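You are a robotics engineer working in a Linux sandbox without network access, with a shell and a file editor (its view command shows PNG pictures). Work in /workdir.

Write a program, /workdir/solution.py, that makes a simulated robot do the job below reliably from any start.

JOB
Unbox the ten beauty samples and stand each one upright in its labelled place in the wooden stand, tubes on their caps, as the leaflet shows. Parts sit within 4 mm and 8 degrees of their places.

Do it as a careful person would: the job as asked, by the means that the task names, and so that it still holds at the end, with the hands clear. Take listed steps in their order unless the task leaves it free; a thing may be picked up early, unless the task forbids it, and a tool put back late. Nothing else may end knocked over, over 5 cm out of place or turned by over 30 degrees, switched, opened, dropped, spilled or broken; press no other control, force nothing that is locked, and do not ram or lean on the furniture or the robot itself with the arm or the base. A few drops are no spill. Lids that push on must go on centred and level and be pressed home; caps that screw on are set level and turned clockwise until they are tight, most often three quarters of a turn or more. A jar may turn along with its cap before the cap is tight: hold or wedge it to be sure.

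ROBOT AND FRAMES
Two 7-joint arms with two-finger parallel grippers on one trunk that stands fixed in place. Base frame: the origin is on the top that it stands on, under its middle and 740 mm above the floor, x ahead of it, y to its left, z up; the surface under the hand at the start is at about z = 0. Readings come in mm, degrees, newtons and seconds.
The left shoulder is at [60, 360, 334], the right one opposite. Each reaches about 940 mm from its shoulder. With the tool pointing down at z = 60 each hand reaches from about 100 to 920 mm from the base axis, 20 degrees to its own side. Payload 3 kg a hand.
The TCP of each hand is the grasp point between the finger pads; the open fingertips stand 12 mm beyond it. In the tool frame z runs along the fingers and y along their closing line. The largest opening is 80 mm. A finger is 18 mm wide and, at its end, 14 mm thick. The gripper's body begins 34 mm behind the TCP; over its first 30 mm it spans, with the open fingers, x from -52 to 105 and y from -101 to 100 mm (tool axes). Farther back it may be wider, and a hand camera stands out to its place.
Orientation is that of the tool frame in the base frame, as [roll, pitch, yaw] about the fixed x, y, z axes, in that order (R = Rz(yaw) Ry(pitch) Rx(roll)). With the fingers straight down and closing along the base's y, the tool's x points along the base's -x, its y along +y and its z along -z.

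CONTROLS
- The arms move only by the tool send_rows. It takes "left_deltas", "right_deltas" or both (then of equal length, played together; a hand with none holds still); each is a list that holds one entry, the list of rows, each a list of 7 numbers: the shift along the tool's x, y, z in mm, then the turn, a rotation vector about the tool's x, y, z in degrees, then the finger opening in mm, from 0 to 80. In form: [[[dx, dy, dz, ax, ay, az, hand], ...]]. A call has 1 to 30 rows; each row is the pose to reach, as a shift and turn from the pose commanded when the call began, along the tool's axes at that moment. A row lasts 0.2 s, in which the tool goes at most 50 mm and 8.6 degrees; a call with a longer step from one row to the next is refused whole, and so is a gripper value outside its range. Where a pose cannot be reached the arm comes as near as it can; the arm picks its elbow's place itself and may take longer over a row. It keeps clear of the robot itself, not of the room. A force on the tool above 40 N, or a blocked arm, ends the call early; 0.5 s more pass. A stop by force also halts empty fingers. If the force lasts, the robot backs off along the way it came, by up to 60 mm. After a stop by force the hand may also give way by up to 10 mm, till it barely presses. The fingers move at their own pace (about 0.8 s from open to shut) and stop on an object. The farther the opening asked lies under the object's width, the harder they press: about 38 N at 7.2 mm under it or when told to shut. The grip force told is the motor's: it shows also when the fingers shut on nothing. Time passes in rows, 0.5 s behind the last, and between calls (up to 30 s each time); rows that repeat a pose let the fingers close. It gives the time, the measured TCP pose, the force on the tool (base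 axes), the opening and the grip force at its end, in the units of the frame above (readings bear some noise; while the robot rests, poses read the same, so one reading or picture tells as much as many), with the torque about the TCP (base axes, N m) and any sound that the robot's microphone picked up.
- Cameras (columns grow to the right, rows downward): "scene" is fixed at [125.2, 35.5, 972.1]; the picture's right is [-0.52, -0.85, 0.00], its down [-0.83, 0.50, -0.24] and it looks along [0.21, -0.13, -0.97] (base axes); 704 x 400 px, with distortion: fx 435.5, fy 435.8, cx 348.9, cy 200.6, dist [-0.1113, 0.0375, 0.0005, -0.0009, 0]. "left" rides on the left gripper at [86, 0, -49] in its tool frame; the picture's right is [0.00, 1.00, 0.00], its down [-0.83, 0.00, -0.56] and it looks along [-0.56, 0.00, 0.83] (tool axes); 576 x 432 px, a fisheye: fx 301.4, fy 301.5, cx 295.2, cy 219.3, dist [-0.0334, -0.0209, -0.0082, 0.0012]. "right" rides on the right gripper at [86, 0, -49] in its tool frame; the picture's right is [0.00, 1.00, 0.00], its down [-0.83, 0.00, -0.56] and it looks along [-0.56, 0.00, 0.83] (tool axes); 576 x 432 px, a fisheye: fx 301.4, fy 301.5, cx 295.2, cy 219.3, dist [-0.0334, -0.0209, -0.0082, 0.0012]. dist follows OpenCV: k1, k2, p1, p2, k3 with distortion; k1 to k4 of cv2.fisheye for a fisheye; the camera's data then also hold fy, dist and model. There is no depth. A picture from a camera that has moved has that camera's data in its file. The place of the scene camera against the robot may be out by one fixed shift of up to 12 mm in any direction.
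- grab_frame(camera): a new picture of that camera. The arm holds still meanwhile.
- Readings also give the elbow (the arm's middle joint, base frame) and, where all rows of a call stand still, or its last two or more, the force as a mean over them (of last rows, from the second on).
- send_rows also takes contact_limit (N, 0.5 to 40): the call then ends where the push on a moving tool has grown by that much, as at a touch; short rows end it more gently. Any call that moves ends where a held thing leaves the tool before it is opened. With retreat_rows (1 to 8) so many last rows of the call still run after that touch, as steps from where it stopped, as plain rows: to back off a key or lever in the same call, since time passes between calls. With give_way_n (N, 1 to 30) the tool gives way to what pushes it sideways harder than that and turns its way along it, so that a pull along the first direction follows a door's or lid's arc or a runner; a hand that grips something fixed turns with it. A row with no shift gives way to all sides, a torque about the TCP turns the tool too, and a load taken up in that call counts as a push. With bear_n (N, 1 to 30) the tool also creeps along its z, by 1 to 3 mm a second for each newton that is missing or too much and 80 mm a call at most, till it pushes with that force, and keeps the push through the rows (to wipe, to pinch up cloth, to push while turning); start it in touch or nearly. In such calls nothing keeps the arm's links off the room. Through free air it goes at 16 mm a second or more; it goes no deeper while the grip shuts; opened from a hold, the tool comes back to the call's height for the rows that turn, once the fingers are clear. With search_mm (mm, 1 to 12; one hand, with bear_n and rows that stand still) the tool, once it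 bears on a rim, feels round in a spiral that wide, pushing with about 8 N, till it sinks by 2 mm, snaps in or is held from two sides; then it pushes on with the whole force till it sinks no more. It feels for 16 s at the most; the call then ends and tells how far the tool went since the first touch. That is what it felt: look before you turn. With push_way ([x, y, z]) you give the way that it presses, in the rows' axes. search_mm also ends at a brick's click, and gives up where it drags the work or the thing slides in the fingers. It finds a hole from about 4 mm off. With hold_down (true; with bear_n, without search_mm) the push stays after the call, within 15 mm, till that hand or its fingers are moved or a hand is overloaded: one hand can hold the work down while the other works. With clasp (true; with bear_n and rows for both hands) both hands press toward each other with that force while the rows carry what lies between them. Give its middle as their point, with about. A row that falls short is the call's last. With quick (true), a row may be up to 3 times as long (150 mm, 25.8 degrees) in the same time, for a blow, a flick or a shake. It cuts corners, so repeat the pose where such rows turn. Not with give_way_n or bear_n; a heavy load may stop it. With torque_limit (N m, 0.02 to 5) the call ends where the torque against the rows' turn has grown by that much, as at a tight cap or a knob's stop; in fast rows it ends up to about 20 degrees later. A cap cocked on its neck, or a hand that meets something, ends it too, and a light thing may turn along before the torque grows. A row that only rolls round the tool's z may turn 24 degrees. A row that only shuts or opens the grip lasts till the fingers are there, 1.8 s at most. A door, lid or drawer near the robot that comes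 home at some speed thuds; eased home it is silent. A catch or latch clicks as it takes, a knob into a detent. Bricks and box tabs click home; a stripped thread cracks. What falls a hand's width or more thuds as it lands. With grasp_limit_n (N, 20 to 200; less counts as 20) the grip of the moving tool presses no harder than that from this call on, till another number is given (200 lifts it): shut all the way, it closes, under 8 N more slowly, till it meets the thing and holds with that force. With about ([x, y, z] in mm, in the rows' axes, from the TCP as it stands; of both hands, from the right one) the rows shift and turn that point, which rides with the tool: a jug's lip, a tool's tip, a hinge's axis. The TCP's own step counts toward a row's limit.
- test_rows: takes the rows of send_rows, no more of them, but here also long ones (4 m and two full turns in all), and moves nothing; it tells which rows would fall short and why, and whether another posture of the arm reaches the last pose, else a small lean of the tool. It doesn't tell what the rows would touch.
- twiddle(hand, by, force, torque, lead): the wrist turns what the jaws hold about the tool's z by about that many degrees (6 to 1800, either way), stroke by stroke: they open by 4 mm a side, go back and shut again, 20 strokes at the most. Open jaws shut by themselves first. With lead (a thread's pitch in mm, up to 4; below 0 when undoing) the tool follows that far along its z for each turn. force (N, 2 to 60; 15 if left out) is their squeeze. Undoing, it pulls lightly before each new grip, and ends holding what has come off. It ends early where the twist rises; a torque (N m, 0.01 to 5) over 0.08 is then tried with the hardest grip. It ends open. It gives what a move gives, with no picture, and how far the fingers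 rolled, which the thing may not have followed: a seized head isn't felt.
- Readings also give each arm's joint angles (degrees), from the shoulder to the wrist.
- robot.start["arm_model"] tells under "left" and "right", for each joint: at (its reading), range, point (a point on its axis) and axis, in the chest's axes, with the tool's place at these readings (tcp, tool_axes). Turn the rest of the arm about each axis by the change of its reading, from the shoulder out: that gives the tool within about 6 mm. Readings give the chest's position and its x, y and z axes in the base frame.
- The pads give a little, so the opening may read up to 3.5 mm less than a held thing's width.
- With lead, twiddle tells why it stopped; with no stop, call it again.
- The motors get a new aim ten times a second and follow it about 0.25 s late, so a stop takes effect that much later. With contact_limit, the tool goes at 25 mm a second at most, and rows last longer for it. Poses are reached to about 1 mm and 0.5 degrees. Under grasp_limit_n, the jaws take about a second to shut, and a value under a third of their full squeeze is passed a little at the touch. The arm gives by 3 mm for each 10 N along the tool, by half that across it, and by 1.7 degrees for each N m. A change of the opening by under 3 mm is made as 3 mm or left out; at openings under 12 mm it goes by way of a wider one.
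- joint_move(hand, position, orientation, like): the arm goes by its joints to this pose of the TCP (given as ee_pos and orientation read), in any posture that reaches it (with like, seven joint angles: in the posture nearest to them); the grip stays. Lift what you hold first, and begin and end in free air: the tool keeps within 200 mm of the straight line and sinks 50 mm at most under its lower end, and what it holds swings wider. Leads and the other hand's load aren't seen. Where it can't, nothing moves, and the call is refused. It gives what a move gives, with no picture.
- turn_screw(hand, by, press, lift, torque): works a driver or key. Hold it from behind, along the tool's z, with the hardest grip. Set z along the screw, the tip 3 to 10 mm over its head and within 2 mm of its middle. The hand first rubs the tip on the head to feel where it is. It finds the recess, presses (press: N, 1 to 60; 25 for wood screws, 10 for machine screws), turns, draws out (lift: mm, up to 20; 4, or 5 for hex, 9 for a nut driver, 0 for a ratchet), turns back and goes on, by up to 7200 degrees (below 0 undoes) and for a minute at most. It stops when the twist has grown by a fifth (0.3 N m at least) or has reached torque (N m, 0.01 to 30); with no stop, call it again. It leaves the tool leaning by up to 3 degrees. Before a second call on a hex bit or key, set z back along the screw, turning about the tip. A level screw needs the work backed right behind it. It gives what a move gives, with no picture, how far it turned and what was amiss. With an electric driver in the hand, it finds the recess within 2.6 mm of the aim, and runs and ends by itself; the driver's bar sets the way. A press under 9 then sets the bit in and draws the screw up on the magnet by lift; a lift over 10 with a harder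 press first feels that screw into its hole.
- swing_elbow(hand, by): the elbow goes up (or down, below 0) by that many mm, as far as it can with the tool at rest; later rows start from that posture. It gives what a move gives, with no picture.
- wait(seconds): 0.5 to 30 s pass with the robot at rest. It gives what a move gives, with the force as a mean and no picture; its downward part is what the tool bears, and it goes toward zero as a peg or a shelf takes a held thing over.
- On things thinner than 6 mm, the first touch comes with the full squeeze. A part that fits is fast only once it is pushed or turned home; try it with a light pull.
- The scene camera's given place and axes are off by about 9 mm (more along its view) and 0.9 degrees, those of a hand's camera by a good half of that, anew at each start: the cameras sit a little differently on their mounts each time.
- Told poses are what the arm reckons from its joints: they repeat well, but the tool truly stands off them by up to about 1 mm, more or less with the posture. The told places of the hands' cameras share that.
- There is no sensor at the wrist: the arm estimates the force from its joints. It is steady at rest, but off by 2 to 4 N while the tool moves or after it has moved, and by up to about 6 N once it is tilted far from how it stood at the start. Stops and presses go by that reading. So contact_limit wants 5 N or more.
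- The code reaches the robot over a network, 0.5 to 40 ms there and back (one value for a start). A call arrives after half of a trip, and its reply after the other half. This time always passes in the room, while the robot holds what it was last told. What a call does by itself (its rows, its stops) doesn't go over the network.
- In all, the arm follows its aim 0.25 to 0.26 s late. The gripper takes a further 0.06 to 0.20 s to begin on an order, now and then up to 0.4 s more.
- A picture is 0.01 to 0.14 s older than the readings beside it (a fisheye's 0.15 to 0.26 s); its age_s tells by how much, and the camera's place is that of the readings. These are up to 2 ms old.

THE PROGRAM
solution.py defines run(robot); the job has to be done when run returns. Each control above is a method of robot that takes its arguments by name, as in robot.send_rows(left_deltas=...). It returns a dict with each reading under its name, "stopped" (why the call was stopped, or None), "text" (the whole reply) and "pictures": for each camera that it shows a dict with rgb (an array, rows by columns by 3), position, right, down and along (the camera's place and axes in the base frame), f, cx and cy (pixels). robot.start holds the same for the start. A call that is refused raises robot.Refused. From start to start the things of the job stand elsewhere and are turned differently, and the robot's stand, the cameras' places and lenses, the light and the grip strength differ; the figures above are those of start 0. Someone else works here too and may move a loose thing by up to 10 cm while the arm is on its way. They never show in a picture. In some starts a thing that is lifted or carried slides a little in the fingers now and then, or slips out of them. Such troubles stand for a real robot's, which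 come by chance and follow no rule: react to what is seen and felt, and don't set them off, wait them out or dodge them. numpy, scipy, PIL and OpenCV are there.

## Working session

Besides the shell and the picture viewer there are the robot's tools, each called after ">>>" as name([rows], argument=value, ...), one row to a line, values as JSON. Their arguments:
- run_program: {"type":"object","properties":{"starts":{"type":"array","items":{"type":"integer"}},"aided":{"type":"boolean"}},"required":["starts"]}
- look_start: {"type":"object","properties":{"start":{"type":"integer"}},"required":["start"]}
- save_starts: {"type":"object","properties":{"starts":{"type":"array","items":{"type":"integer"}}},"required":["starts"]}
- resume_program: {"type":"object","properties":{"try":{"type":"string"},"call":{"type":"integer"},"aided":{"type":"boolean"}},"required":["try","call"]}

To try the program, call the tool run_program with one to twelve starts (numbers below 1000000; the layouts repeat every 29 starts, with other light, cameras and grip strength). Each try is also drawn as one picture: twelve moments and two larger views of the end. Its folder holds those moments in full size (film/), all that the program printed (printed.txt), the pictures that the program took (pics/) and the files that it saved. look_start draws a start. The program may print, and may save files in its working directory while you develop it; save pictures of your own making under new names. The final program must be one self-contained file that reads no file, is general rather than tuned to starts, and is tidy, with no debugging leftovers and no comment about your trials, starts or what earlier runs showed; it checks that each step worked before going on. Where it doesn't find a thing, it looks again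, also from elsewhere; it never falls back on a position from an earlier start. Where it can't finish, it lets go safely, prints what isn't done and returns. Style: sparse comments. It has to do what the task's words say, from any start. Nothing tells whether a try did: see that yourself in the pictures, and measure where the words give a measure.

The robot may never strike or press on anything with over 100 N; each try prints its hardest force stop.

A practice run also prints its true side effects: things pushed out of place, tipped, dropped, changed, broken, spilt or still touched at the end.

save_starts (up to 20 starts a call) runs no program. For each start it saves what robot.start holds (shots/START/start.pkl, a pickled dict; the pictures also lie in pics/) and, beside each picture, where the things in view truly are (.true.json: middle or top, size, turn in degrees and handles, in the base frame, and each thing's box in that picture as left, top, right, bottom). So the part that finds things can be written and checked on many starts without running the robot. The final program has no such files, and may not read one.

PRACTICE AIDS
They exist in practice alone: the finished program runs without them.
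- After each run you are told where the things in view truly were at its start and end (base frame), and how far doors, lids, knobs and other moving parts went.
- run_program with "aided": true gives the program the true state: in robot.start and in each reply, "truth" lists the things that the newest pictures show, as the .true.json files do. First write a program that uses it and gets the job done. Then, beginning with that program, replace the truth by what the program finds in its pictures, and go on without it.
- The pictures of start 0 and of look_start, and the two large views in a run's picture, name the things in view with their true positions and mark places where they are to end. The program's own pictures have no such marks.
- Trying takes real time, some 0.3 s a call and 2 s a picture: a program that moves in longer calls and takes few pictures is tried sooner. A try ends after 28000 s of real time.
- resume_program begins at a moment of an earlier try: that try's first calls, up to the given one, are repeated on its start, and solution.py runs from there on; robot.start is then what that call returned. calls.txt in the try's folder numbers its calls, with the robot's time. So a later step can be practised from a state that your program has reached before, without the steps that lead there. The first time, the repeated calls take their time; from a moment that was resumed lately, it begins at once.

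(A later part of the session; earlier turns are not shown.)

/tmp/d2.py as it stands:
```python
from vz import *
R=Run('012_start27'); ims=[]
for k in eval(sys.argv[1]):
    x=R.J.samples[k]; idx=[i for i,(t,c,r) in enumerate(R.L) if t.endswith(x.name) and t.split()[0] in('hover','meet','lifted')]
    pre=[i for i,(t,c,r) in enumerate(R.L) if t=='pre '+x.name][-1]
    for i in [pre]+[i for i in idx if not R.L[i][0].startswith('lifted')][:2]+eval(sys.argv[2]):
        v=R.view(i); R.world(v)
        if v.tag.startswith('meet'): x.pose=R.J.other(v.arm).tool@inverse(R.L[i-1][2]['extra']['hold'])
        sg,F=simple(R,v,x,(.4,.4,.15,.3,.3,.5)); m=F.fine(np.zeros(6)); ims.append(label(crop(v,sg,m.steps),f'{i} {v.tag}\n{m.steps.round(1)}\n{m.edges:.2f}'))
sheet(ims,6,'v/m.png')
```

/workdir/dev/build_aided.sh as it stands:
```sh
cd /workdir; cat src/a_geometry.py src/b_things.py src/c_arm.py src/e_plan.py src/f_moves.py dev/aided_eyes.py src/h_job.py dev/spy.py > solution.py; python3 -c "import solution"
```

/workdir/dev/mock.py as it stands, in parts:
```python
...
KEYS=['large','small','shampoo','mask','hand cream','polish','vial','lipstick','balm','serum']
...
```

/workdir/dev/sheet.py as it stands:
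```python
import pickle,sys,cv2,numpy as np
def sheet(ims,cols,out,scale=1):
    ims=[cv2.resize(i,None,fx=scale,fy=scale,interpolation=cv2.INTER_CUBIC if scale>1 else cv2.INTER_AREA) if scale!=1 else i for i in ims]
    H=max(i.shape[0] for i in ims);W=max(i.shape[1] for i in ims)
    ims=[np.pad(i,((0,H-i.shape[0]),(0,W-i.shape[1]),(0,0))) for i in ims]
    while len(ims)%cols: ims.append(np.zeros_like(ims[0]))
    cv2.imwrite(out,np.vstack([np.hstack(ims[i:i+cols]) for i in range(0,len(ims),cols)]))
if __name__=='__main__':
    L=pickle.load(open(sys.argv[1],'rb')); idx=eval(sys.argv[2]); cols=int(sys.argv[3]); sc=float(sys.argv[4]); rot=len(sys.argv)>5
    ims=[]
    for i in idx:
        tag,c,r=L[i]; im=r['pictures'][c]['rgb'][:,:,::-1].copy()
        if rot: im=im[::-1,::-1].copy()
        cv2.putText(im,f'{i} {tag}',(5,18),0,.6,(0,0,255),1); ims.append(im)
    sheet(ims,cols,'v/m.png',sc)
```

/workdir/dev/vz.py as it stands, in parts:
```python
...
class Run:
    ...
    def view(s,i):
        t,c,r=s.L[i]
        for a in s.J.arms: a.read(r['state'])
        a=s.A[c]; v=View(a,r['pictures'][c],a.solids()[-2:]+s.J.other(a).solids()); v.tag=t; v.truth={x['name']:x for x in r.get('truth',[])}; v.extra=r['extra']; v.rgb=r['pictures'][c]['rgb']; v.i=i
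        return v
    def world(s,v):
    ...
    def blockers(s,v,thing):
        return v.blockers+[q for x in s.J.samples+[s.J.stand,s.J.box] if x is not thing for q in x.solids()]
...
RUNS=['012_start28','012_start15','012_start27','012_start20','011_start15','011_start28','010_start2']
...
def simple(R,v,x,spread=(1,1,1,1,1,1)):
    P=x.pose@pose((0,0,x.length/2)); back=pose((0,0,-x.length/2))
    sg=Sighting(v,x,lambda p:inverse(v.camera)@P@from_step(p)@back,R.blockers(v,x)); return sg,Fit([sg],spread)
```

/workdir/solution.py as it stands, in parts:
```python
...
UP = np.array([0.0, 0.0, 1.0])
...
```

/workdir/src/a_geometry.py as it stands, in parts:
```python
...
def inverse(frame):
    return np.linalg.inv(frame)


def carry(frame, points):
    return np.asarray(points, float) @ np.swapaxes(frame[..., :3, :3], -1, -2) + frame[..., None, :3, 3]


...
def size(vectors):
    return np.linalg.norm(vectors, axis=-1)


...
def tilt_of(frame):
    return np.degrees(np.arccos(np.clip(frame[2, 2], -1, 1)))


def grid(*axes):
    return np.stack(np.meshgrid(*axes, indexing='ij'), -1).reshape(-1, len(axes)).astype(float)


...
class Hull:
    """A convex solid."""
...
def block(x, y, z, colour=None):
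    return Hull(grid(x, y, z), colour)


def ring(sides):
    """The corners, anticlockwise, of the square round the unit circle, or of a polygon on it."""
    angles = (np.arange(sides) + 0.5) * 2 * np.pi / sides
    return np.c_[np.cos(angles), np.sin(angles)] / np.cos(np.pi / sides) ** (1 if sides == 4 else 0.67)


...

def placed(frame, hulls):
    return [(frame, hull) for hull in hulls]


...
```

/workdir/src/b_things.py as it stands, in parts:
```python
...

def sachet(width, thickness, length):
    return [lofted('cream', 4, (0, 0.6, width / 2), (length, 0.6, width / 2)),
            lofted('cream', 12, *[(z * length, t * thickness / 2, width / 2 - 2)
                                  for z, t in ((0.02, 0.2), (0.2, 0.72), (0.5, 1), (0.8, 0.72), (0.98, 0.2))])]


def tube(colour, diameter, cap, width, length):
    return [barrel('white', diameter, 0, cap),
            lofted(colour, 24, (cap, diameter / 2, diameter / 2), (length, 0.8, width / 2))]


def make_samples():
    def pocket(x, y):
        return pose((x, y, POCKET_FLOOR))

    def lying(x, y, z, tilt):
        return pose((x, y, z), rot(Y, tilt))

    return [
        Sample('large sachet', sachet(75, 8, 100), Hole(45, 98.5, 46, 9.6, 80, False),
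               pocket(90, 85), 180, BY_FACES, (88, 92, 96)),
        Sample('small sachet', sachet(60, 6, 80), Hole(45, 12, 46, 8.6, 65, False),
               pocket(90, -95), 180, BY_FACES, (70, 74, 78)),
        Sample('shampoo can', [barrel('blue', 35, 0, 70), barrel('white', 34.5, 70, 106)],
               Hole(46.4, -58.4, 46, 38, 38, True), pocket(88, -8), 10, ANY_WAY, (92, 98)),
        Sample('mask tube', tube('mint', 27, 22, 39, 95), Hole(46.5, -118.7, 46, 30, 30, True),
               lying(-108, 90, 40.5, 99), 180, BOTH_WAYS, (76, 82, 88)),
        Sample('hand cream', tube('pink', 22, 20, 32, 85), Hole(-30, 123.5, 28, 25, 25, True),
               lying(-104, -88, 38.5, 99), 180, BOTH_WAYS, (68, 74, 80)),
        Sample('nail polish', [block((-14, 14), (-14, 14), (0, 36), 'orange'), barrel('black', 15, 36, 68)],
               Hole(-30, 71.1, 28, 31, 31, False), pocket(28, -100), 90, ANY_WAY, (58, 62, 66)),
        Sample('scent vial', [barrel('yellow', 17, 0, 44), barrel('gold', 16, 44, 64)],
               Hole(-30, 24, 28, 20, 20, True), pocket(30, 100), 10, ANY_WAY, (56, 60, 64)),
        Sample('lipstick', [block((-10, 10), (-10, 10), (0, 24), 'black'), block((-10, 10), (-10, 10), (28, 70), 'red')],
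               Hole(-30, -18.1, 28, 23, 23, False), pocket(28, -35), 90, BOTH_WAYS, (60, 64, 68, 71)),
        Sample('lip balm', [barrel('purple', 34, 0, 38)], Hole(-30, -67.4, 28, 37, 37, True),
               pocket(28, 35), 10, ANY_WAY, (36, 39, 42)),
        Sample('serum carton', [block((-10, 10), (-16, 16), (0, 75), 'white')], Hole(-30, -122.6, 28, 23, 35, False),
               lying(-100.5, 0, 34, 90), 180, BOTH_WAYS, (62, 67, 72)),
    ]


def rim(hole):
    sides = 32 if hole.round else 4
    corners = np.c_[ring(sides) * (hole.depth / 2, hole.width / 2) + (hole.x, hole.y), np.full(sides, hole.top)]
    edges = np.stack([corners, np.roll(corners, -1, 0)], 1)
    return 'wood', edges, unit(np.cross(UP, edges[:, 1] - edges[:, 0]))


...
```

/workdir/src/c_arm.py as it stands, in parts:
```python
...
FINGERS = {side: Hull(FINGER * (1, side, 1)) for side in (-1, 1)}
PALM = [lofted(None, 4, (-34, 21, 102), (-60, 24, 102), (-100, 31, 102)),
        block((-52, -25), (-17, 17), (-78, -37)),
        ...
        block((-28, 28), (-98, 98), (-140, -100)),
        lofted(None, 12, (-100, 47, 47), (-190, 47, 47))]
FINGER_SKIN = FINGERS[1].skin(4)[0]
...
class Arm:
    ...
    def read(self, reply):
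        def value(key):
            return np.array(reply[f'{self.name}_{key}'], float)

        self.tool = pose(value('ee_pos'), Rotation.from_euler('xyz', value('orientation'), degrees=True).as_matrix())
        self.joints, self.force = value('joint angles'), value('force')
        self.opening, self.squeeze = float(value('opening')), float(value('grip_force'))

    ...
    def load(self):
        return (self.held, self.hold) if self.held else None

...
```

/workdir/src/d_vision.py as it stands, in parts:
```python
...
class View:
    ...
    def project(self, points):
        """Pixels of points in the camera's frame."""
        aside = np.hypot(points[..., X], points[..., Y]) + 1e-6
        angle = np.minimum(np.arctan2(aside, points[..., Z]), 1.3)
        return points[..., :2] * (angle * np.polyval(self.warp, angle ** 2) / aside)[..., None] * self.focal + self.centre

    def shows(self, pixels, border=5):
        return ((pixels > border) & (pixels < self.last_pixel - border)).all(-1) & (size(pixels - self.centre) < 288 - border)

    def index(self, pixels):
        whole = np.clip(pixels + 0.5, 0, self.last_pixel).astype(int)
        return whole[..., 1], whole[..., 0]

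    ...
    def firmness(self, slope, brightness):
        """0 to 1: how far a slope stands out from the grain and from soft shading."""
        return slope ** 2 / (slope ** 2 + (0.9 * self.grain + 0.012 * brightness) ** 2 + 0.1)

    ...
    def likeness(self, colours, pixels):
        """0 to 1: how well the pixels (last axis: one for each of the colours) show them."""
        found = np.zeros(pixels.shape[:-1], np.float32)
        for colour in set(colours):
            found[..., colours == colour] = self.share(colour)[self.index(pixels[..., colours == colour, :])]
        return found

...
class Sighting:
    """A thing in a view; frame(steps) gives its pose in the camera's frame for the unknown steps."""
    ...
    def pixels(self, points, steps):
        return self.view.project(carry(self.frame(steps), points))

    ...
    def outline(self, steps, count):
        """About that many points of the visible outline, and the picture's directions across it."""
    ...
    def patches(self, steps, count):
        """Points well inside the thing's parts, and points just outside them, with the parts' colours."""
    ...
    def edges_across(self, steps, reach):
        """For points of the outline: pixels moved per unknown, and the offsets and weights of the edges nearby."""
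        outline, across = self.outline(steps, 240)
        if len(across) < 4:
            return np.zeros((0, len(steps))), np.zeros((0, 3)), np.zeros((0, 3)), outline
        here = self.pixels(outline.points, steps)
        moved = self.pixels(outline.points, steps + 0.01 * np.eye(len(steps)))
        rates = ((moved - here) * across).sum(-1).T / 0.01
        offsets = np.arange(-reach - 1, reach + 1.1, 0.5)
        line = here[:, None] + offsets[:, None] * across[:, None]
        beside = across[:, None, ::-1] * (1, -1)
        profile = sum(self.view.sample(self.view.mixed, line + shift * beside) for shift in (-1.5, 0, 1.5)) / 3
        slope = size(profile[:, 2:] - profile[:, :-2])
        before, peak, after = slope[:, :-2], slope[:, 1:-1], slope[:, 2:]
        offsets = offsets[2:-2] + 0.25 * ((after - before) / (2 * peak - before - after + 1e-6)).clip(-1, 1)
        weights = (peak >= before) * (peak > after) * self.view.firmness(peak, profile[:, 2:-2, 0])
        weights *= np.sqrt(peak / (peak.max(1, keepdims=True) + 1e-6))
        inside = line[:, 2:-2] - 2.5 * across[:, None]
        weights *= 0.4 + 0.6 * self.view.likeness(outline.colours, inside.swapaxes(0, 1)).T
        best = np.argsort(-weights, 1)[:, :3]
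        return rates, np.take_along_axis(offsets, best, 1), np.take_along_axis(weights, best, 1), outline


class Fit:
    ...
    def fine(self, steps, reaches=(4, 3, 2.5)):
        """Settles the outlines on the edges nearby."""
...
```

View /workdir/v/m.png

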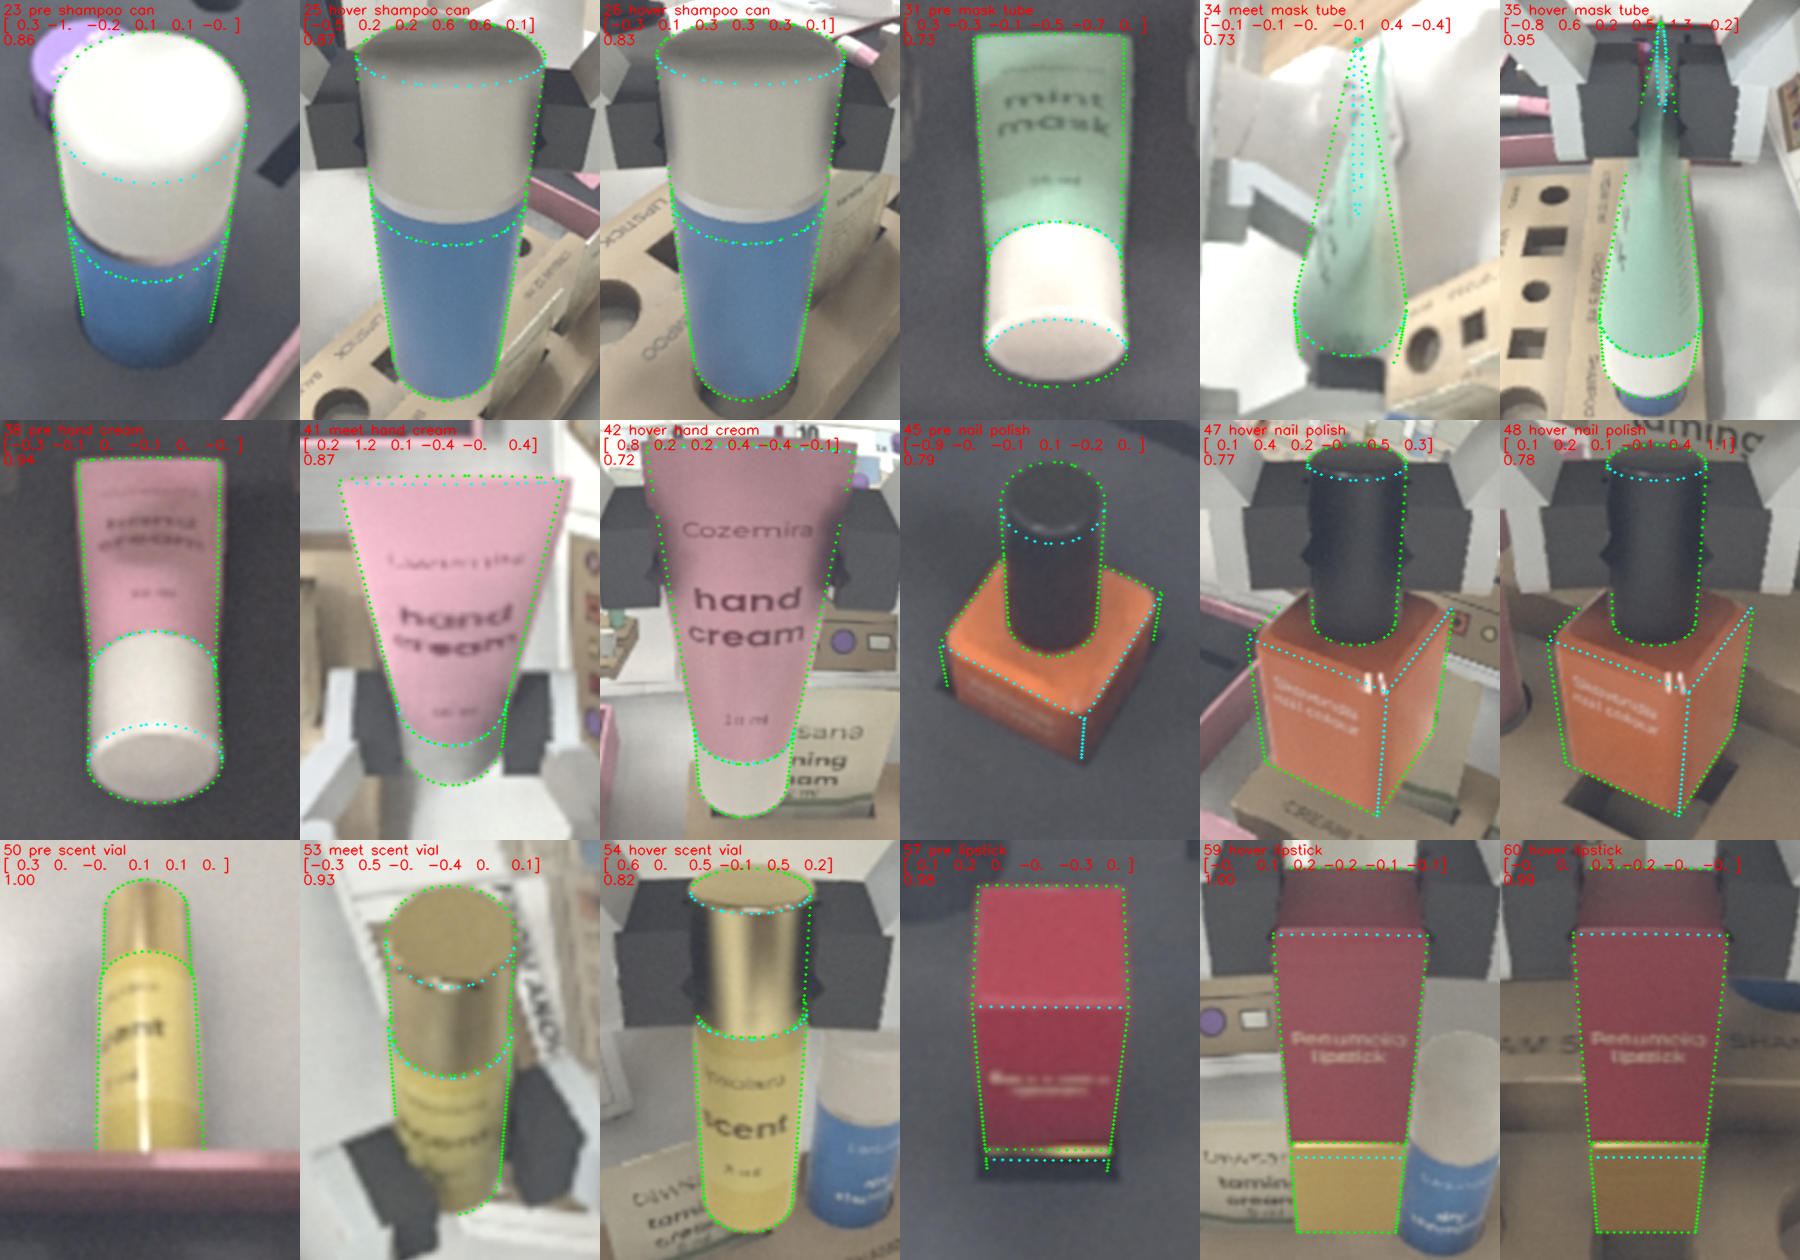

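```bash
cd /workdir; cat > dev/shape.py <<'E'
from vz import *
from collections import defaultdict
ks=eval(sys.argv[1]); D=defaultdict(list); E=defaultdict(list)
for name in RUNS:
    R=Run(name)
    for k in ks:
        x=R.J.samples[k]
        for i,(t,c,r) in enumerate(R.L):
            if not(t.endswith(x.name) and t.split()[0] in('hover','lifted','pre','after')): continue
            v=R.view(i); R.world(v); tr=[q for n,q in v.truth.items() if KEYS[k] in n]
            if not tr or abs(tr[0]['tilt']-tilt_of(x.pose))>3 or size(carry(x.pose,[(0,0,x.length/2)])[0]-tr[0]['centre'])>2.5: continue
            sg,F=simple(R,v,x,(.5,.5,.3,.4,.4,.5) if k>1 else (1,.5,.3,.4,2,.5)); m=F.fine(np.zeros(6))
            rates,off,w,o=sg.edges_across(m.steps,5)
            if not len(off): continue
            E[k].append(m.edges)
            o2,across=sg.outline(m.steps,240); here=sg.pixels(o.points,m.steps)
            rate=lambda d:((sg.pixels(o.points+.1*d,m.steps)-here)*across).sum(1)/.1
            eye=inverse(sg.frame(m.steps))[:3,3]
            for p,al,ou,ct,col,a,ww,ro,rz in zip(o.points,o.along,o.outward,o.contour,o.colours,off[:,0],w[:,0],rate(o.outward),rate(UP)):
                if ww<.6: continue
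                if abs(al[2])>.8 and ct:
                    d='x' if abs(ou[0])>.85 else 'y' if abs(ou[1])>.85 else 'd'
                    D[k,d,int(p[2]//6*6)].append(a/ro)
                elif abs(al[2])<.1 and abs(rz)>.6: D[k,'z',(round(p[2],1),str(col),bool(ct),bool(ou@np.r_[p[:2],0]*np.sign(eye[:2]@p[:2])>0),bool(eye[:2]@p[:2]>0))].append(a/rz)
for k in ks:
    print(R.J.samples[k].name,len(E[k]),'edges',np.percentile(E[k],[0,10,50]))
    for d in 'xyd': print('  ',d,' '.join(f'{z+3}:{np.median(D[k,d,z]):+.1f}' for z in range(0,110,6) if len(D[k,d,z])>25))
    print('   z',' '.join(f'{key[2][0]}{key[2][1][:3]}{"C" if key[2][2] else "k"}{"n" if key[2][4] else "f"}:{np.median(D[key]):+.1f}({len(D[key])})' for key in sorted(q for q in D if q[:2]==(k,'z')) if len(D[key])>40))
E
(dev/py dev/shape.py "range(5)" > /tmp/m1.txt & dev/py dev/shape.py "range(5,10)" >/tmp/m2.txt; wait); cat /tmp/m1.txt /tmp/m2.txt;  dev/py /tmp/d2.py "[0,1,8]" "[]"; cp v/m.png v/m1.png; sed -i "s/012_start27/012_start28/" /tmp/d2.py; dev/py /tmp/d2.py "[8,9]" "[]"; python3 -c "
import cv2,numpy as np
cv2.imwrite('v/m.png',np.vstack([cv2.imread('v/m1.png'),cv2.imread('v/m.png')]))"
```

```text
large sachet 31 edges [0.81 0.82 0.88]
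   x 3:-1.1 9:-0.4 15:-0.4 21:+0.0 27:+0.1 33:+0.2 39:+0.2 45:+0.1 51:-0.2 57:-0.1 63:+0.1 69:+0.0 75:+0.0 81:-0.1 87:-0.3 93:-0.7 99:-0.3
   y 
   d 
   z 98.0crekn:+3.3(100) 100.0crekn:+5.3(127) 100.0crekf:+2.0(41) 100.0creCf:-1.9(123) 100.0creCn:-0.1(175)
small sachet 29 edges [0.66 0.85 0.92]
   x 3:-0.7 9:-0.4 15:-0.3 21:-0.0 27:+0.0 33:+0.1 39:+0.1 45:+0.0 51:-0.0 57:-0.1 63:-0.1 69:-0.3 75:-0.2 81:-0.2
   y 
   d 
   z 78.4crekn:+6.7(51) 80.0crekn:+6.1(74) 80.0creCf:+1.6(42) 80.0creCn:-0.2(160)
shampoo can 29 edges [0.72 0.79 0.84]
   x 3:+0.1 9:+0.2 15:+0.1 21:+0.2 27:+0.1 33:+0.0 39:+0.1 45:+0.1 51:+0.1 57:+0.1 63:+0.0 69:+0.0 75:+0.2 81:-0.0 87:-0.0 93:-0.1 99:-0.0 105:-0.2
   y 3:+0.2 9:+0.1 15:+0.1 21:+0.1 27:+0.1 33:+0.0 39:+0.1 45:+0.1 51:+0.1 57:+0.1 63:+0.1 69:-0.1 75:-0.2 81:+0.0 87:-0.0 93:-0.0 99:-0.0 105:-0.1
   d 3:+0.2 9:+0.1 15:+0.2 21:+0.2 27:+0.1 33:+0.1 39:+0.1 45:+0.1 51:+0.1 57:+0.1 63:+0.0 69:-0.0 75:+0.3 81:+0.0 87:-0.0 93:-0.1 99:-0.0 105:-0.1
   z 0.0bluCn:+1.3(258) 70.0blukn:+0.4(74) 70.0blukn:-1.8(181) 70.0whiCn:-1.7(276) 106.0whikn:+0.6(243) 106.0whikn:-0.0(290) 106.0whiCf:-0.1(979) 106.0whiCn:-1.9(58)
mask tube 24 edges [0.47 0.75 0.84]
   x 3:+0.2 9:+0.1 15:+0.1 21:+0.0 27:+0.1 33:+0.2 39:+0.2 45:+0.2 51:+0.0 57:-0.0 63:-0.1 69:-0.2 75:-0.3 81:-0.4 87:-0.7 93:-0.3
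   y 3:+0.1 9:+0.1 15:+0.1 21:+0.2 27:+0.4 33:+0.7 39:+0.8 45:+1.0 51:+0.9 57:+1.1 63:+0.8 69:+0.7 75:+0.8 81:+1.3 87:+1.5 93:+1.3
   d 
   z 0.0whikn:+0.3(89) 0.0whikn:+0.5(178) 0.0whiCf:+0.9(316) 0.0whiCn:+1.0(122) 22.0minkn:-0.6(235) 22.0minCn:-0.7(139) 22.0whikn:-0.7(140) 22.0whiCn:-0.6(244) 95.0minkn:+0.7(75) 95.0minCf:-0.0(87) 95.0minCn:+0.1(253)
hand cream 27 edges [0.71 0.8  0.9 ]
   x 
   y 3:+0.1 9:+0.1 15:+0.0 21:+0.1 27:+0.2 33:+0.3 39:+0.5 45:+0.6 51:+0.6 57:+0.7 63:+0.5 69:+0.6 75:+0.7 81:+0.6 87:+0.7
   d 
   z 0.0whikn:-1.7(59) 0.0whikn:-0.3(155) 0.0whiCf:+0.3(282) 0.0whiCn:+0.1(192) 20.0pinkn:-0.3(181) 20.0pinCn:+0.2(228) 20.0whikn:+0.3(235) 20.0whiCn:-0.3(210) 85.0pinkn:+1.0(368) 85.0pinkf:+1.1(62) 85.0pinCf:+0.3(371) 85.0pinCn:+0.0(236)
nail polish 24 edges [0.7  0.72 0.78]
   x 
   y 3:-0.4 9:-0.4 15:-0.4 21:-0.5 27:-0.6 33:-1.0 39:+0.1 45:-0.0 51:-0.1 57:-0.3 63:-0.7 69:-0.6
   d 3:-1.8 9:-1.7 15:-1.6 21:-1.6 27:-1.6 33:-1.7 39:-0.0 45:+0.0 51:-0.2 57:-0.3 63:-0.6 69:-0.5
   z 0.0oraCn:+0.1(466) 36.0blaCn:+0.1(337) 36.0orakf:-2.5(56) 36.0orakn:+1.9(272) 36.0orakn:-0.2(399) 36.0oraCf:-0.9(350) 36.0oraCn:-1.5(105) 68.0blakn:+1.0(301) 68.0blakn:+1.3(73) 68.0blaCf:-0.2(438)
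scent vial 23 edges [0.85 0.92 0.95]
   x 
   y 3:+0.2 9:+0.2 15:+0.3 21:+0.2 27:+0.2 33:+0.2 39:+0.2 45:+0.1 51:+0.1 57:+0.0 63:+0.0
   d 
   z 0.0yelCn:+0.3(289) 44.0golCn:-0.2(381) 44.0yelkn:+0.4(340) 44.0yelkn:-1.0(48) 64.0golkn:+0.0(237) 64.0golkn:-0.2(191) 64.0golCf:+0.0(487)
lipstick 20 edges [0.93 0.98 0.99]
   x 
   y 3:+0.1 9:+0.2 15:+0.2 21:+0.2 27:+0.1 33:+0.1 39:+0.1 45:+0.1 51:+0.1 57:+0.1 63:+0.1 69:+0.1
   d 
   z 0.0blaCn:+0.2(264) 24.0blakn:+2.7(208) 28.0redCn:+0.0(343) 70.0redkn:+1.1(387) 70.0redCf:-0.0(474) 70.0redCn:-0.7(73)
lip balm 16 edges [0.89 0.93 0.98]
   x 3:+0.3 15:+0.3 21:+0.1 27:+0.0 33:+0.0
   y 3:+0.2 9:+0.2 15:+0.1 21:+0.1 27:+0.1 33:-0.0
   d 3:+0.2 9:+0.1 15:+0.1 21:+0.0 27:+0.0 33:-0.0
   z 0.0purCn:+0.5(264) 38.0purkn:+0.1(78) 38.0purkn:+0.4(357) 38.0purCf:-0.1(679)
serum carton 10 edges [0.73 0.79 0.95]
   x 
   y 3:+0.1 9:+0.1 15:+0.1 21:+0.1 27:+0.1 33:+0.1 39:+0.1 45:-0.0 51:-0.1 57:-0.0 63:-0.0 69:-0.1 75:-0.1
   d 
   z 0.0whikn:-0.1(192) 0.0whiCf:+0.1(203) 0.0whiCn:-0.1(110) 75.0whikn:-0.0(89) 75.0whiCf:+0.1(113) 75.0whiCn:-0.0(142)
```

View /workdir/v/m.png

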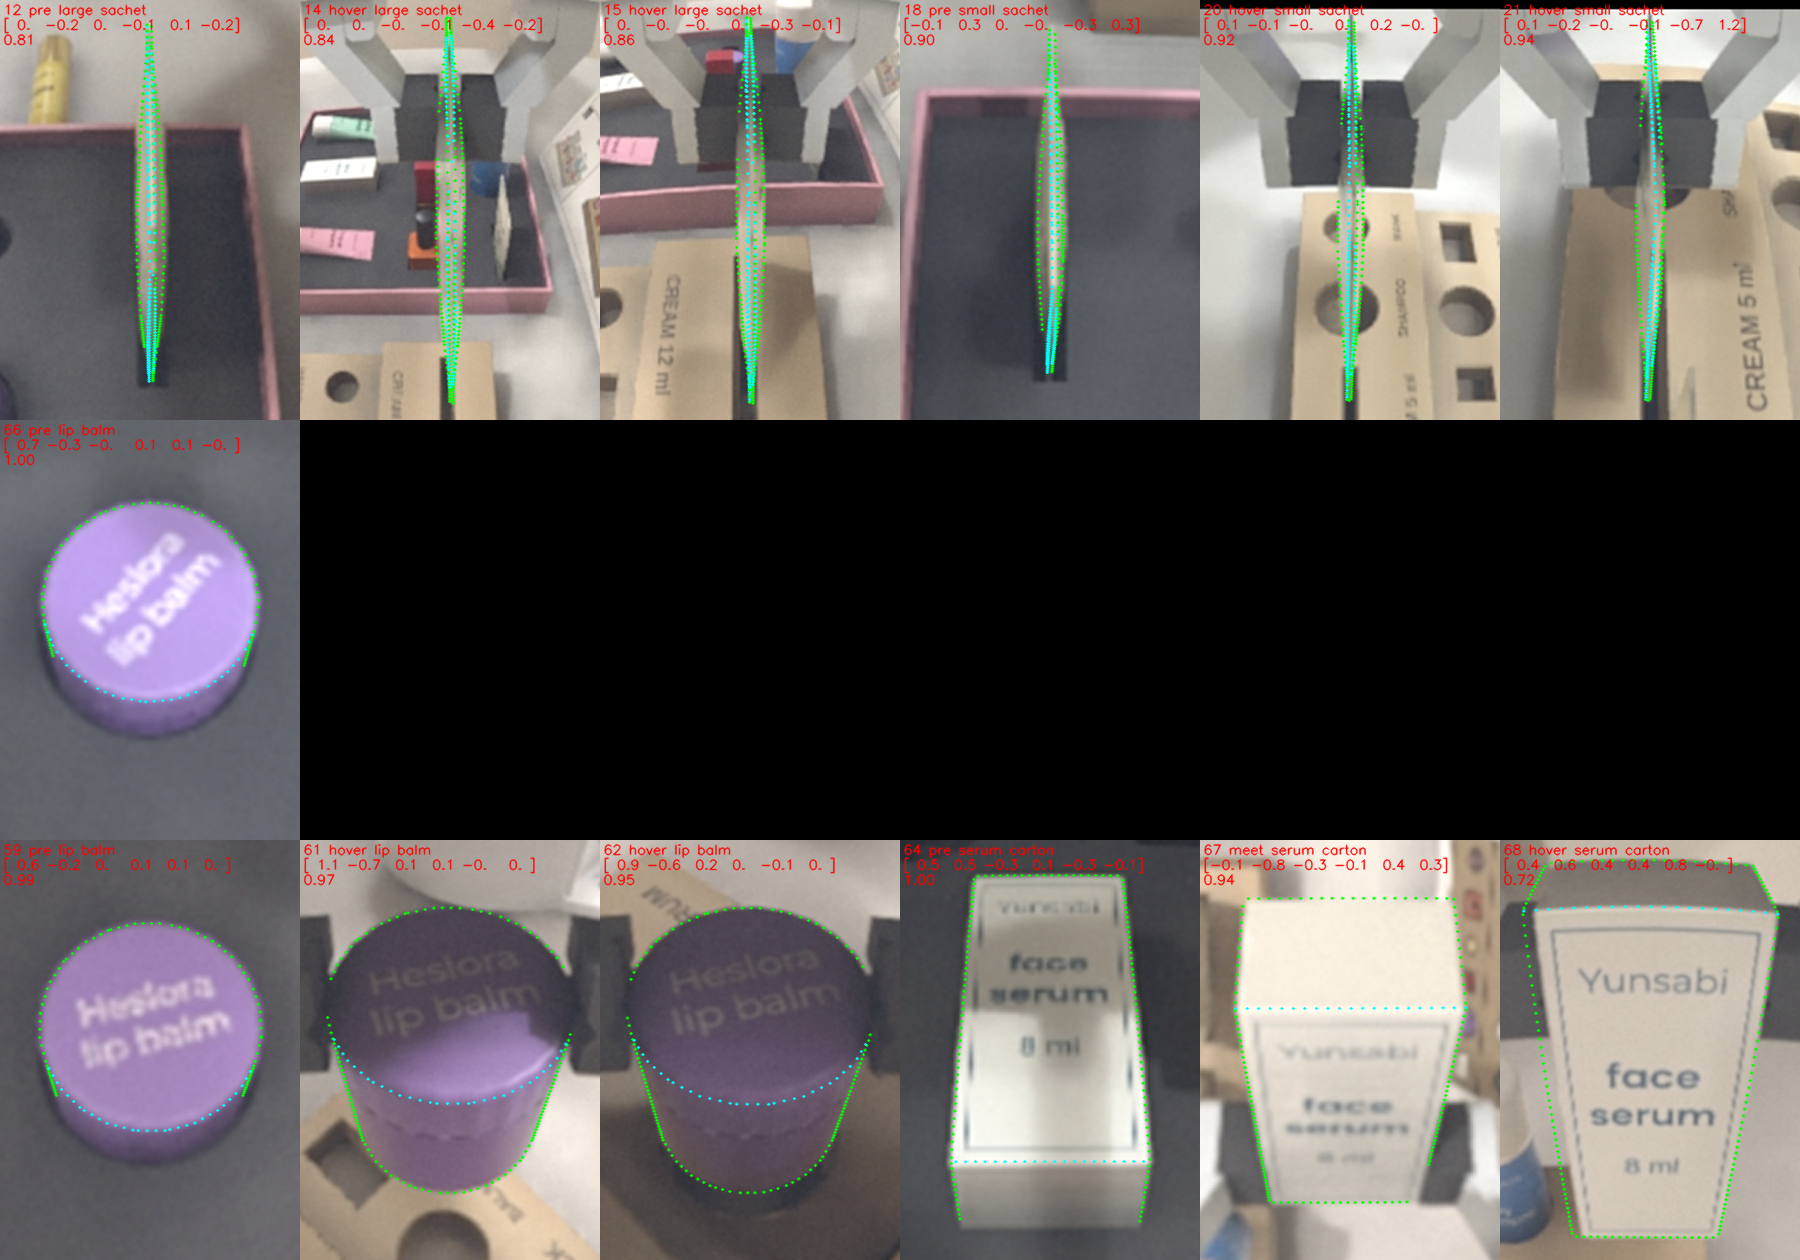

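```bash
cd /workdir; python3 - <<'E'
def sub(f,a,b,n=1):
    s=open(f).read(); assert s.count(a)>=1,(f,a); s=s.replace(a,b,n); open(f,'w').write(s)
A='src/a_geometry.py';B='src/b_things.py';C='src/c_arm.py';D='src/d_vision.py'
s=open(A).read(); i=s.index('def ring('); j=s.index('def placed(')
s=s[:i]+'''def circle(sides):
    angles = np.arange(sides) * 2 * np.pi / sides
    return np.c_[np.cos(angles), np.sin(angles)] / np.cos(np.pi / sides) ** 0.67


SQUARE = np.array([(1, 1), (-1, 1), (-1, -1), (1, -1)])
ROUNDED_SQUARE = np.vstack([SQUARE * corner for corner in ((1, 0.72), (0.915, 0.915), (0.72, 1))])


def lofted(colour, shape, *sections):
    """A solid through sections (z, half depth, half width) of the shape."""
    return Hull(np.vstack([np.c_[shape * half, np.full(len(shape), z)] for z, *half in sections]), colour)


def barrel(colour, low, high, diameter, upper_diameter=None):
    foot, top = diameter / 2, (upper_diameter or diameter) / 2
    return lofted(colour, circle(24), (low, foot, foot), (high, top, top))


'''+s[j:]
open(A,'w').write(s)
s=open(B).read(); i=s.index('def sachet('); j=s.index('def make_samples(')
s=s[:i]+'''def sachet(width, thickness, length):
    pillow = [(0.05, 0.15), (0.2, 0.68), (0.35, 0.95), (0.5, 1), (0.65, 0.95), (0.8, 0.68), (0.95, 0.15)]
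    return [block((-0.4, 0.4), (-width / 2, width / 2), (0, length), 'cream'),
            lofted('cream', circle(12), *[(z * length, t * thickness / 2, width / 2 - 4) for z, t in pillow])]


def tube(colour, diameter, cap, width, length):
    radius = diameter / 2
    belly = np.array([(cap, radius, radius), (length, 0.5, width / 2)]).T @ (0.68, 0.32) + (0, 0.2, 0.45)
    return [barrel('white', 0.5, cap, diameter),
            lofted(colour, circle(24), (cap, radius, radius), belly, (length, 0.5, width / 2))]


'''+s[j:]
open(B,'w').write(s)
sub(B,"[barrel('blue', 35, 0, 70), barrel('white', 34.5, 70, 106)]","[barrel('blue', 1, 76, 35.2), barrel('white', 76, 106, 34.6)]")
sub(B,"tube('mint', 27, 22, 39, 95)","tube('mint', 27.2, 21.5, 41.2, 95)")
sub(B,"tube('pink', 22, 20, 32, 85)","tube('pink', 22.2, 20, 33.3, 85)")
sub(B,"[block((-14, 14), (-14, 14), (0, 36), 'orange'), barrel('black', 15, 36, 68)]","[lofted('orange', ROUNDED_SQUARE, (0, 14, 14), (34, 14, 14), (36, 13, 13)),\n                               barrel('black', 36, 68, 15.2, 13.8)]")
sub(B,"[barrel('yellow', 17, 0, 44), barrel('gold', 16, 44, 64)]","[barrel('yellow', 0, 44, 17.2), barrel('gold', 44, 64, 16)]")
sub(B,"(0, 24), 'black')","(0, 28), 'gold')")
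sub(B,"barrel('purple', 34, 0, 38)","barrel('purple', 0.3, 38, 34.2)")
sub(B,"""    sides = 32 if hole.round else 4
    corners = np.c_[ring(sides) * (hole.depth / 2, hole.width / 2) + (hole.x, hole.y), np.full(sides, hole.top)]""","""    shape = circle(32) if hole.round else SQUARE
    corners = np.c_[shape * (hole.depth / 2, hole.width / 2) + (hole.x, hole.y), np.full(len(shape), hole.top)]""")
sub(C,"lofted(None, 4,","lofted(None, SQUARE,"); sub(C,"lofted(None, 12,","lofted(None, circle(12),")
sub(D,"""        offsets = np.arange(-reach - 1, reach + 1.1, 0.5)
        line =""","""        offsets = np.arange(-reach - 3, reach + 3.1, 0.5)
        line =""")
sub(D,"""        slope = size(profile[:, 2:] - profile[:, :-2])
        before, peak, after = slope[:, :-2], slope[:, 1:-1], slope[:, 2:]
        offsets = offsets[2:-2] + 0.25 * ((after - before) / (2 * peak - before - after + 1e-6)).clip(-1, 1)
        weights = (peak >= before) * (peak > after) * self.view.firmness(peak, profile[:, 2:-2, 0])
        weights *= np.sqrt(peak / (peak.max(1, keepdims=True) + 1e-6))
        inside = line[:, 2:-2] - 2.5 * across[:, None]
        weights *= 0.4 + 0.6 * self.view.likeness(outline.colours, inside.swapaxes(0, 1)).T
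""","""        slope = size(profile[:, 6:-4] - profile[:, 4:-6])
        before, peak, after = slope[:, :-2], slope[:, 1:-1], slope[:, 2:]
        offsets = offsets[6:-6] + 0.25 * ((after - before) / (2 * peak - before - after + 1e-6)).clip(-1, 1)
        weights = (peak >= before) * (peak > after) * self.view.firmness(peak, profile[:, 6:-6, 0])
        weights *= (peak / (peak.max(1, keepdims=True) + 1e-6)) ** 0.3
        # Print makes thin lines; a true edge parts two areas, with the thing's colour on the inner side.
        weights *= (size(profile[:, 12:] - profile[:, :-12]) / (2 * peak + 1e-6)).clip(0.25, 1)
        weights *= 0.4 + 0.6 * self.view.likeness(outline.colours, line[:, 1:-11].swapaxes(0, 1)).T
""")
E
cat > dev/colours.py <<'E'
from vz import *
from collections import defaultdict
D=defaultdict(list); W=[]
for name in RUNS[:4]+RUNS[6:]:
    R=Run(name); wb=defaultdict(list)
    for i,(t,c,r) in enumerate(R.L):
        v=R.view(i); R.world(v); lg=np.log(v.image+6); ch=lg[...,[0,2]]-lg[...,1:2]; lum=lg.mean(-1)
        sel=(slice(20,300,3),slice(60,-60,3)); l=lum[sel].ravel(); q=ch[sel].reshape(-1,2); hi=l>np.percentile(l,60); q=q[hi]
        w0=np.median(q,0); sat=q[:,0]-q[:,1]; w=np.median(q[sat<np.percentile(sat,40)],0); ref=np.percentile(l,80)
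        wb[c].append(np.r_[w0,w,ref])
        if i%2 and t not in('survey',): continue
        for x in R.J.samples+[R.J.stand,R.J.box]:
            if x.pose is None: continue
            if x in R.J.samples:
                tr=[q for n,q in v.truth.items() if KEYS[R.J.samples.index(x)] in n]
                if not tr or size(carry(x.pose,[(0,0,x.length/2)])[0]-tr[0]['centre'])>2.5: continue
            sg=Sighting(v,x,lambda p:inverse(v.camera)@x.pose,R.blockers(v,x)); inner,_=sg.patches(np.zeros(6),60)
            if len(inner.points)<8: continue
            ix=v.index(sg.pixels(inner.points,0))
            for col,a,b in zip(inner.colours,ch[ix],lum[ix]): D[str(col)].append((*a,b-ref,len(W),c=='left',*w))
        P=R.J.stand.pose
        if P is not None:
            pts=carry(inverse(v.camera)@P,grid((-130,-110),range(-200,100,20),(0,))); uv=v.project(pts); uv=uv[v.shows(uv)&(uv[:,1]<290)]
            ix=v.index(uv)
            for a,b in zip(ch[ix],lum[ix]): D['table'].append((*a,b-ref,len(W),c=='left',*w))
    W.append({c:np.median(wb[c][:6],0) for c in wb})
    for c in wb: print(name,c,np.median(wb[c][:6],0),np.median(wb[c],0),np.std(wb[c],0))
pickle.dump((dict(D),W),open('v/col.pkl','wb'))
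E
dev/py dev/colours.py; cat > /tmp/d3.py <<'E'
import pickle,numpy as np,cv2
np.set_printoptions(precision=2,suppress=True,linewidth=220)
D,W=pickle.load(open('v/col.pkl','rb')); ims=[]
cols=dict(cream=(120,220,220),blue=(255,80,0),white=(255,255,255),mint=(120,255,120),pink=(200,150,255),orange=(0,120,255),black=(90,90,90),yellow=(0,255,255),gold=(0,150,180),red=(0,0,255),purple=(255,0,180),wood=(60,110,170),dark=(140,100,100),rose=(150,50,255),table=(170,170,170))
for mode in (0,1):
    im=np.zeros((900,900,3),np.uint8); pts=[]
    for k,v in D.items():
        v=np.array(v); w=np.array([W[int(i)]['left' if c else 'right'][2:4] for i,c in v[:,3:5]]) if mode==0 else v[:,5:7]
        q=v[:,:2]-w
        if mode==0: print(f'{k:7s}',len(q),'a',np.percentile(q[:,0],[10,50,90]),'b',np.percentile(q[:,1],[10,50,90]),'lum',np.percentile(v[:,2],[5,50,95]))
        pts+=[(np.random.rand(),p,cols[k]) for p in q[np.random.permutation(len(q))[:900]]]
    for _,p,c in sorted(pts,key=lambda a:a[0]): cv2.circle(im,(int(380+p[0]*380),int(380-p[1]*380)),1,c,-1)
    cv2.line(im,(380,0),(380,900),(60,60,60));cv2.line(im,(0,380),(900,380),(60,60,60)); ims.append(im)
cv2.imwrite('v/m.png',np.hstack(ims))
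E
dev/py /tmp/d3.py
```

```text
012_start28 right [ 0.02 -0.05  0.02 -0.05  4.97] [ 0.03 -0.05  0.02 -0.05  4.94] [0.01 0.02 0.   0.   0.09]
012_start28 left [ 0.05 -0.06  0.05 -0.05  5.16] [ 0.05 -0.06  0.05 -0.05  5.05] [0.02 0.02 0.01 0.01 0.11]
012_start15 right [ 0.08 -0.1   0.07 -0.1   5.03] [ 0.08 -0.1   0.07 -0.1   4.93] [0.01 0.02 0.01 0.03 0.18]
012_start15 left [ 0.07 -0.1   0.06 -0.09  5.06] [ 0.07 -0.1   0.06 -0.09  4.95] [0.01 0.02 0.01 0.02 0.15]
012_start27 right [ 0.03 -0.04  0.03 -0.04  5.16] [ 0.03 -0.04  0.03 -0.04  5.12] [0.01 0.02 0.01 0.02 0.17]
012_start27 left [ 0.   -0.03 -0.01 -0.02  5.08] [ 0.   -0.03 -0.01 -0.02  5.05] [0.01 0.02 0.01 0.01 0.11]
012_start20 right [ 0.1  -0.07  0.09 -0.07  5.15] [ 0.1  -0.07  0.1  -0.07  5.09] [0.01 0.01 0.01 0.   0.08]
012_start20 left [ 0.04 -0.05  0.03 -0.04  5.  ] [ 0.04 -0.05  0.03 -0.04  4.95] [0.01 0.01 0.01 0.01 0.13]
010_start2 right [ 0.04 -0.06  0.03 -0.06  5.1 ] [ 0.04 -0.07  0.04 -0.06  5.04] [0.02 0.02 0.   0.01 0.12]
010_start2 left [ 0.06 -0.09  0.05 -0.08  5.13] [ 0.06 -0.09  0.05 -0.08  5.1 ] [0.01 0.01 0.01 0.01 0.12]
cream   11652 a [-0.01  0.04  0.07] b [-0.13 -0.1  -0.05] lum [-0.93 -0.41 -0.05]
blue    3922 a [-0.35 -0.21 -0.02] b [0.08 0.26 0.35] lum [-1.22 -0.71 -0.29]
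pink    5325 a [0.19 0.28 0.31] b [0.01 0.1  0.13] lum [-0.81 -0.16  0.16]
orange  4124 a [0.22 0.44 0.58] b [-0.32 -0.14  0.03] lum [-1.26 -0.77 -0.32]
black   2810 a [-0.03  0.08  0.39] b [-0.09  0.07  0.15] lum [-1.43 -1.13 -0.59]
gold    3937 a [0.   0.11 0.23] b [-0.36 -0.18  0.12] lum [-1.42 -0.65 -0.14]
red     4810 a [0.26 0.57 0.87] b [0.02 0.16 0.24] lum [-1.33 -0.93 -0.42]
wood    7426 a [0.08 0.11 0.13] b [-0.17 -0.14 -0.07] lum [-0.97 -0.35 -0.01]
table   2952 a [-0.01  0.01  0.02] b [-0.02 -0.01  0.01] lum [-0.34  0.06  0.24]
white   10683 a [-0.03  0.    0.04] b [-0.04  0.    0.05] lum [-1.05 -0.15  0.43]
mint    3789 a [-0.26 -0.2  -0.09] b [-0.1  -0.08 -0.03] lum [-0.93 -0.26  0.09]
yellow  2888 a [0.03 0.08 0.14] b [-0.42 -0.26 -0.04] lum [-1.11 -0.64 -0.1 ]
purple  5946 a [0.03 0.13 0.19] b [0.21 0.34 0.44] lum [-1.3  -0.72  0.06]
dark    5958 a [-0.05 -0.03  0.  ] b [0.08 0.1  0.13] lum [-1.28 -0.9  -0.47]
rose    1701 a [0.05 0.23 0.29] b [0.03 0.07 0.13] lum [-1.21 -0.78 -0.24]
```

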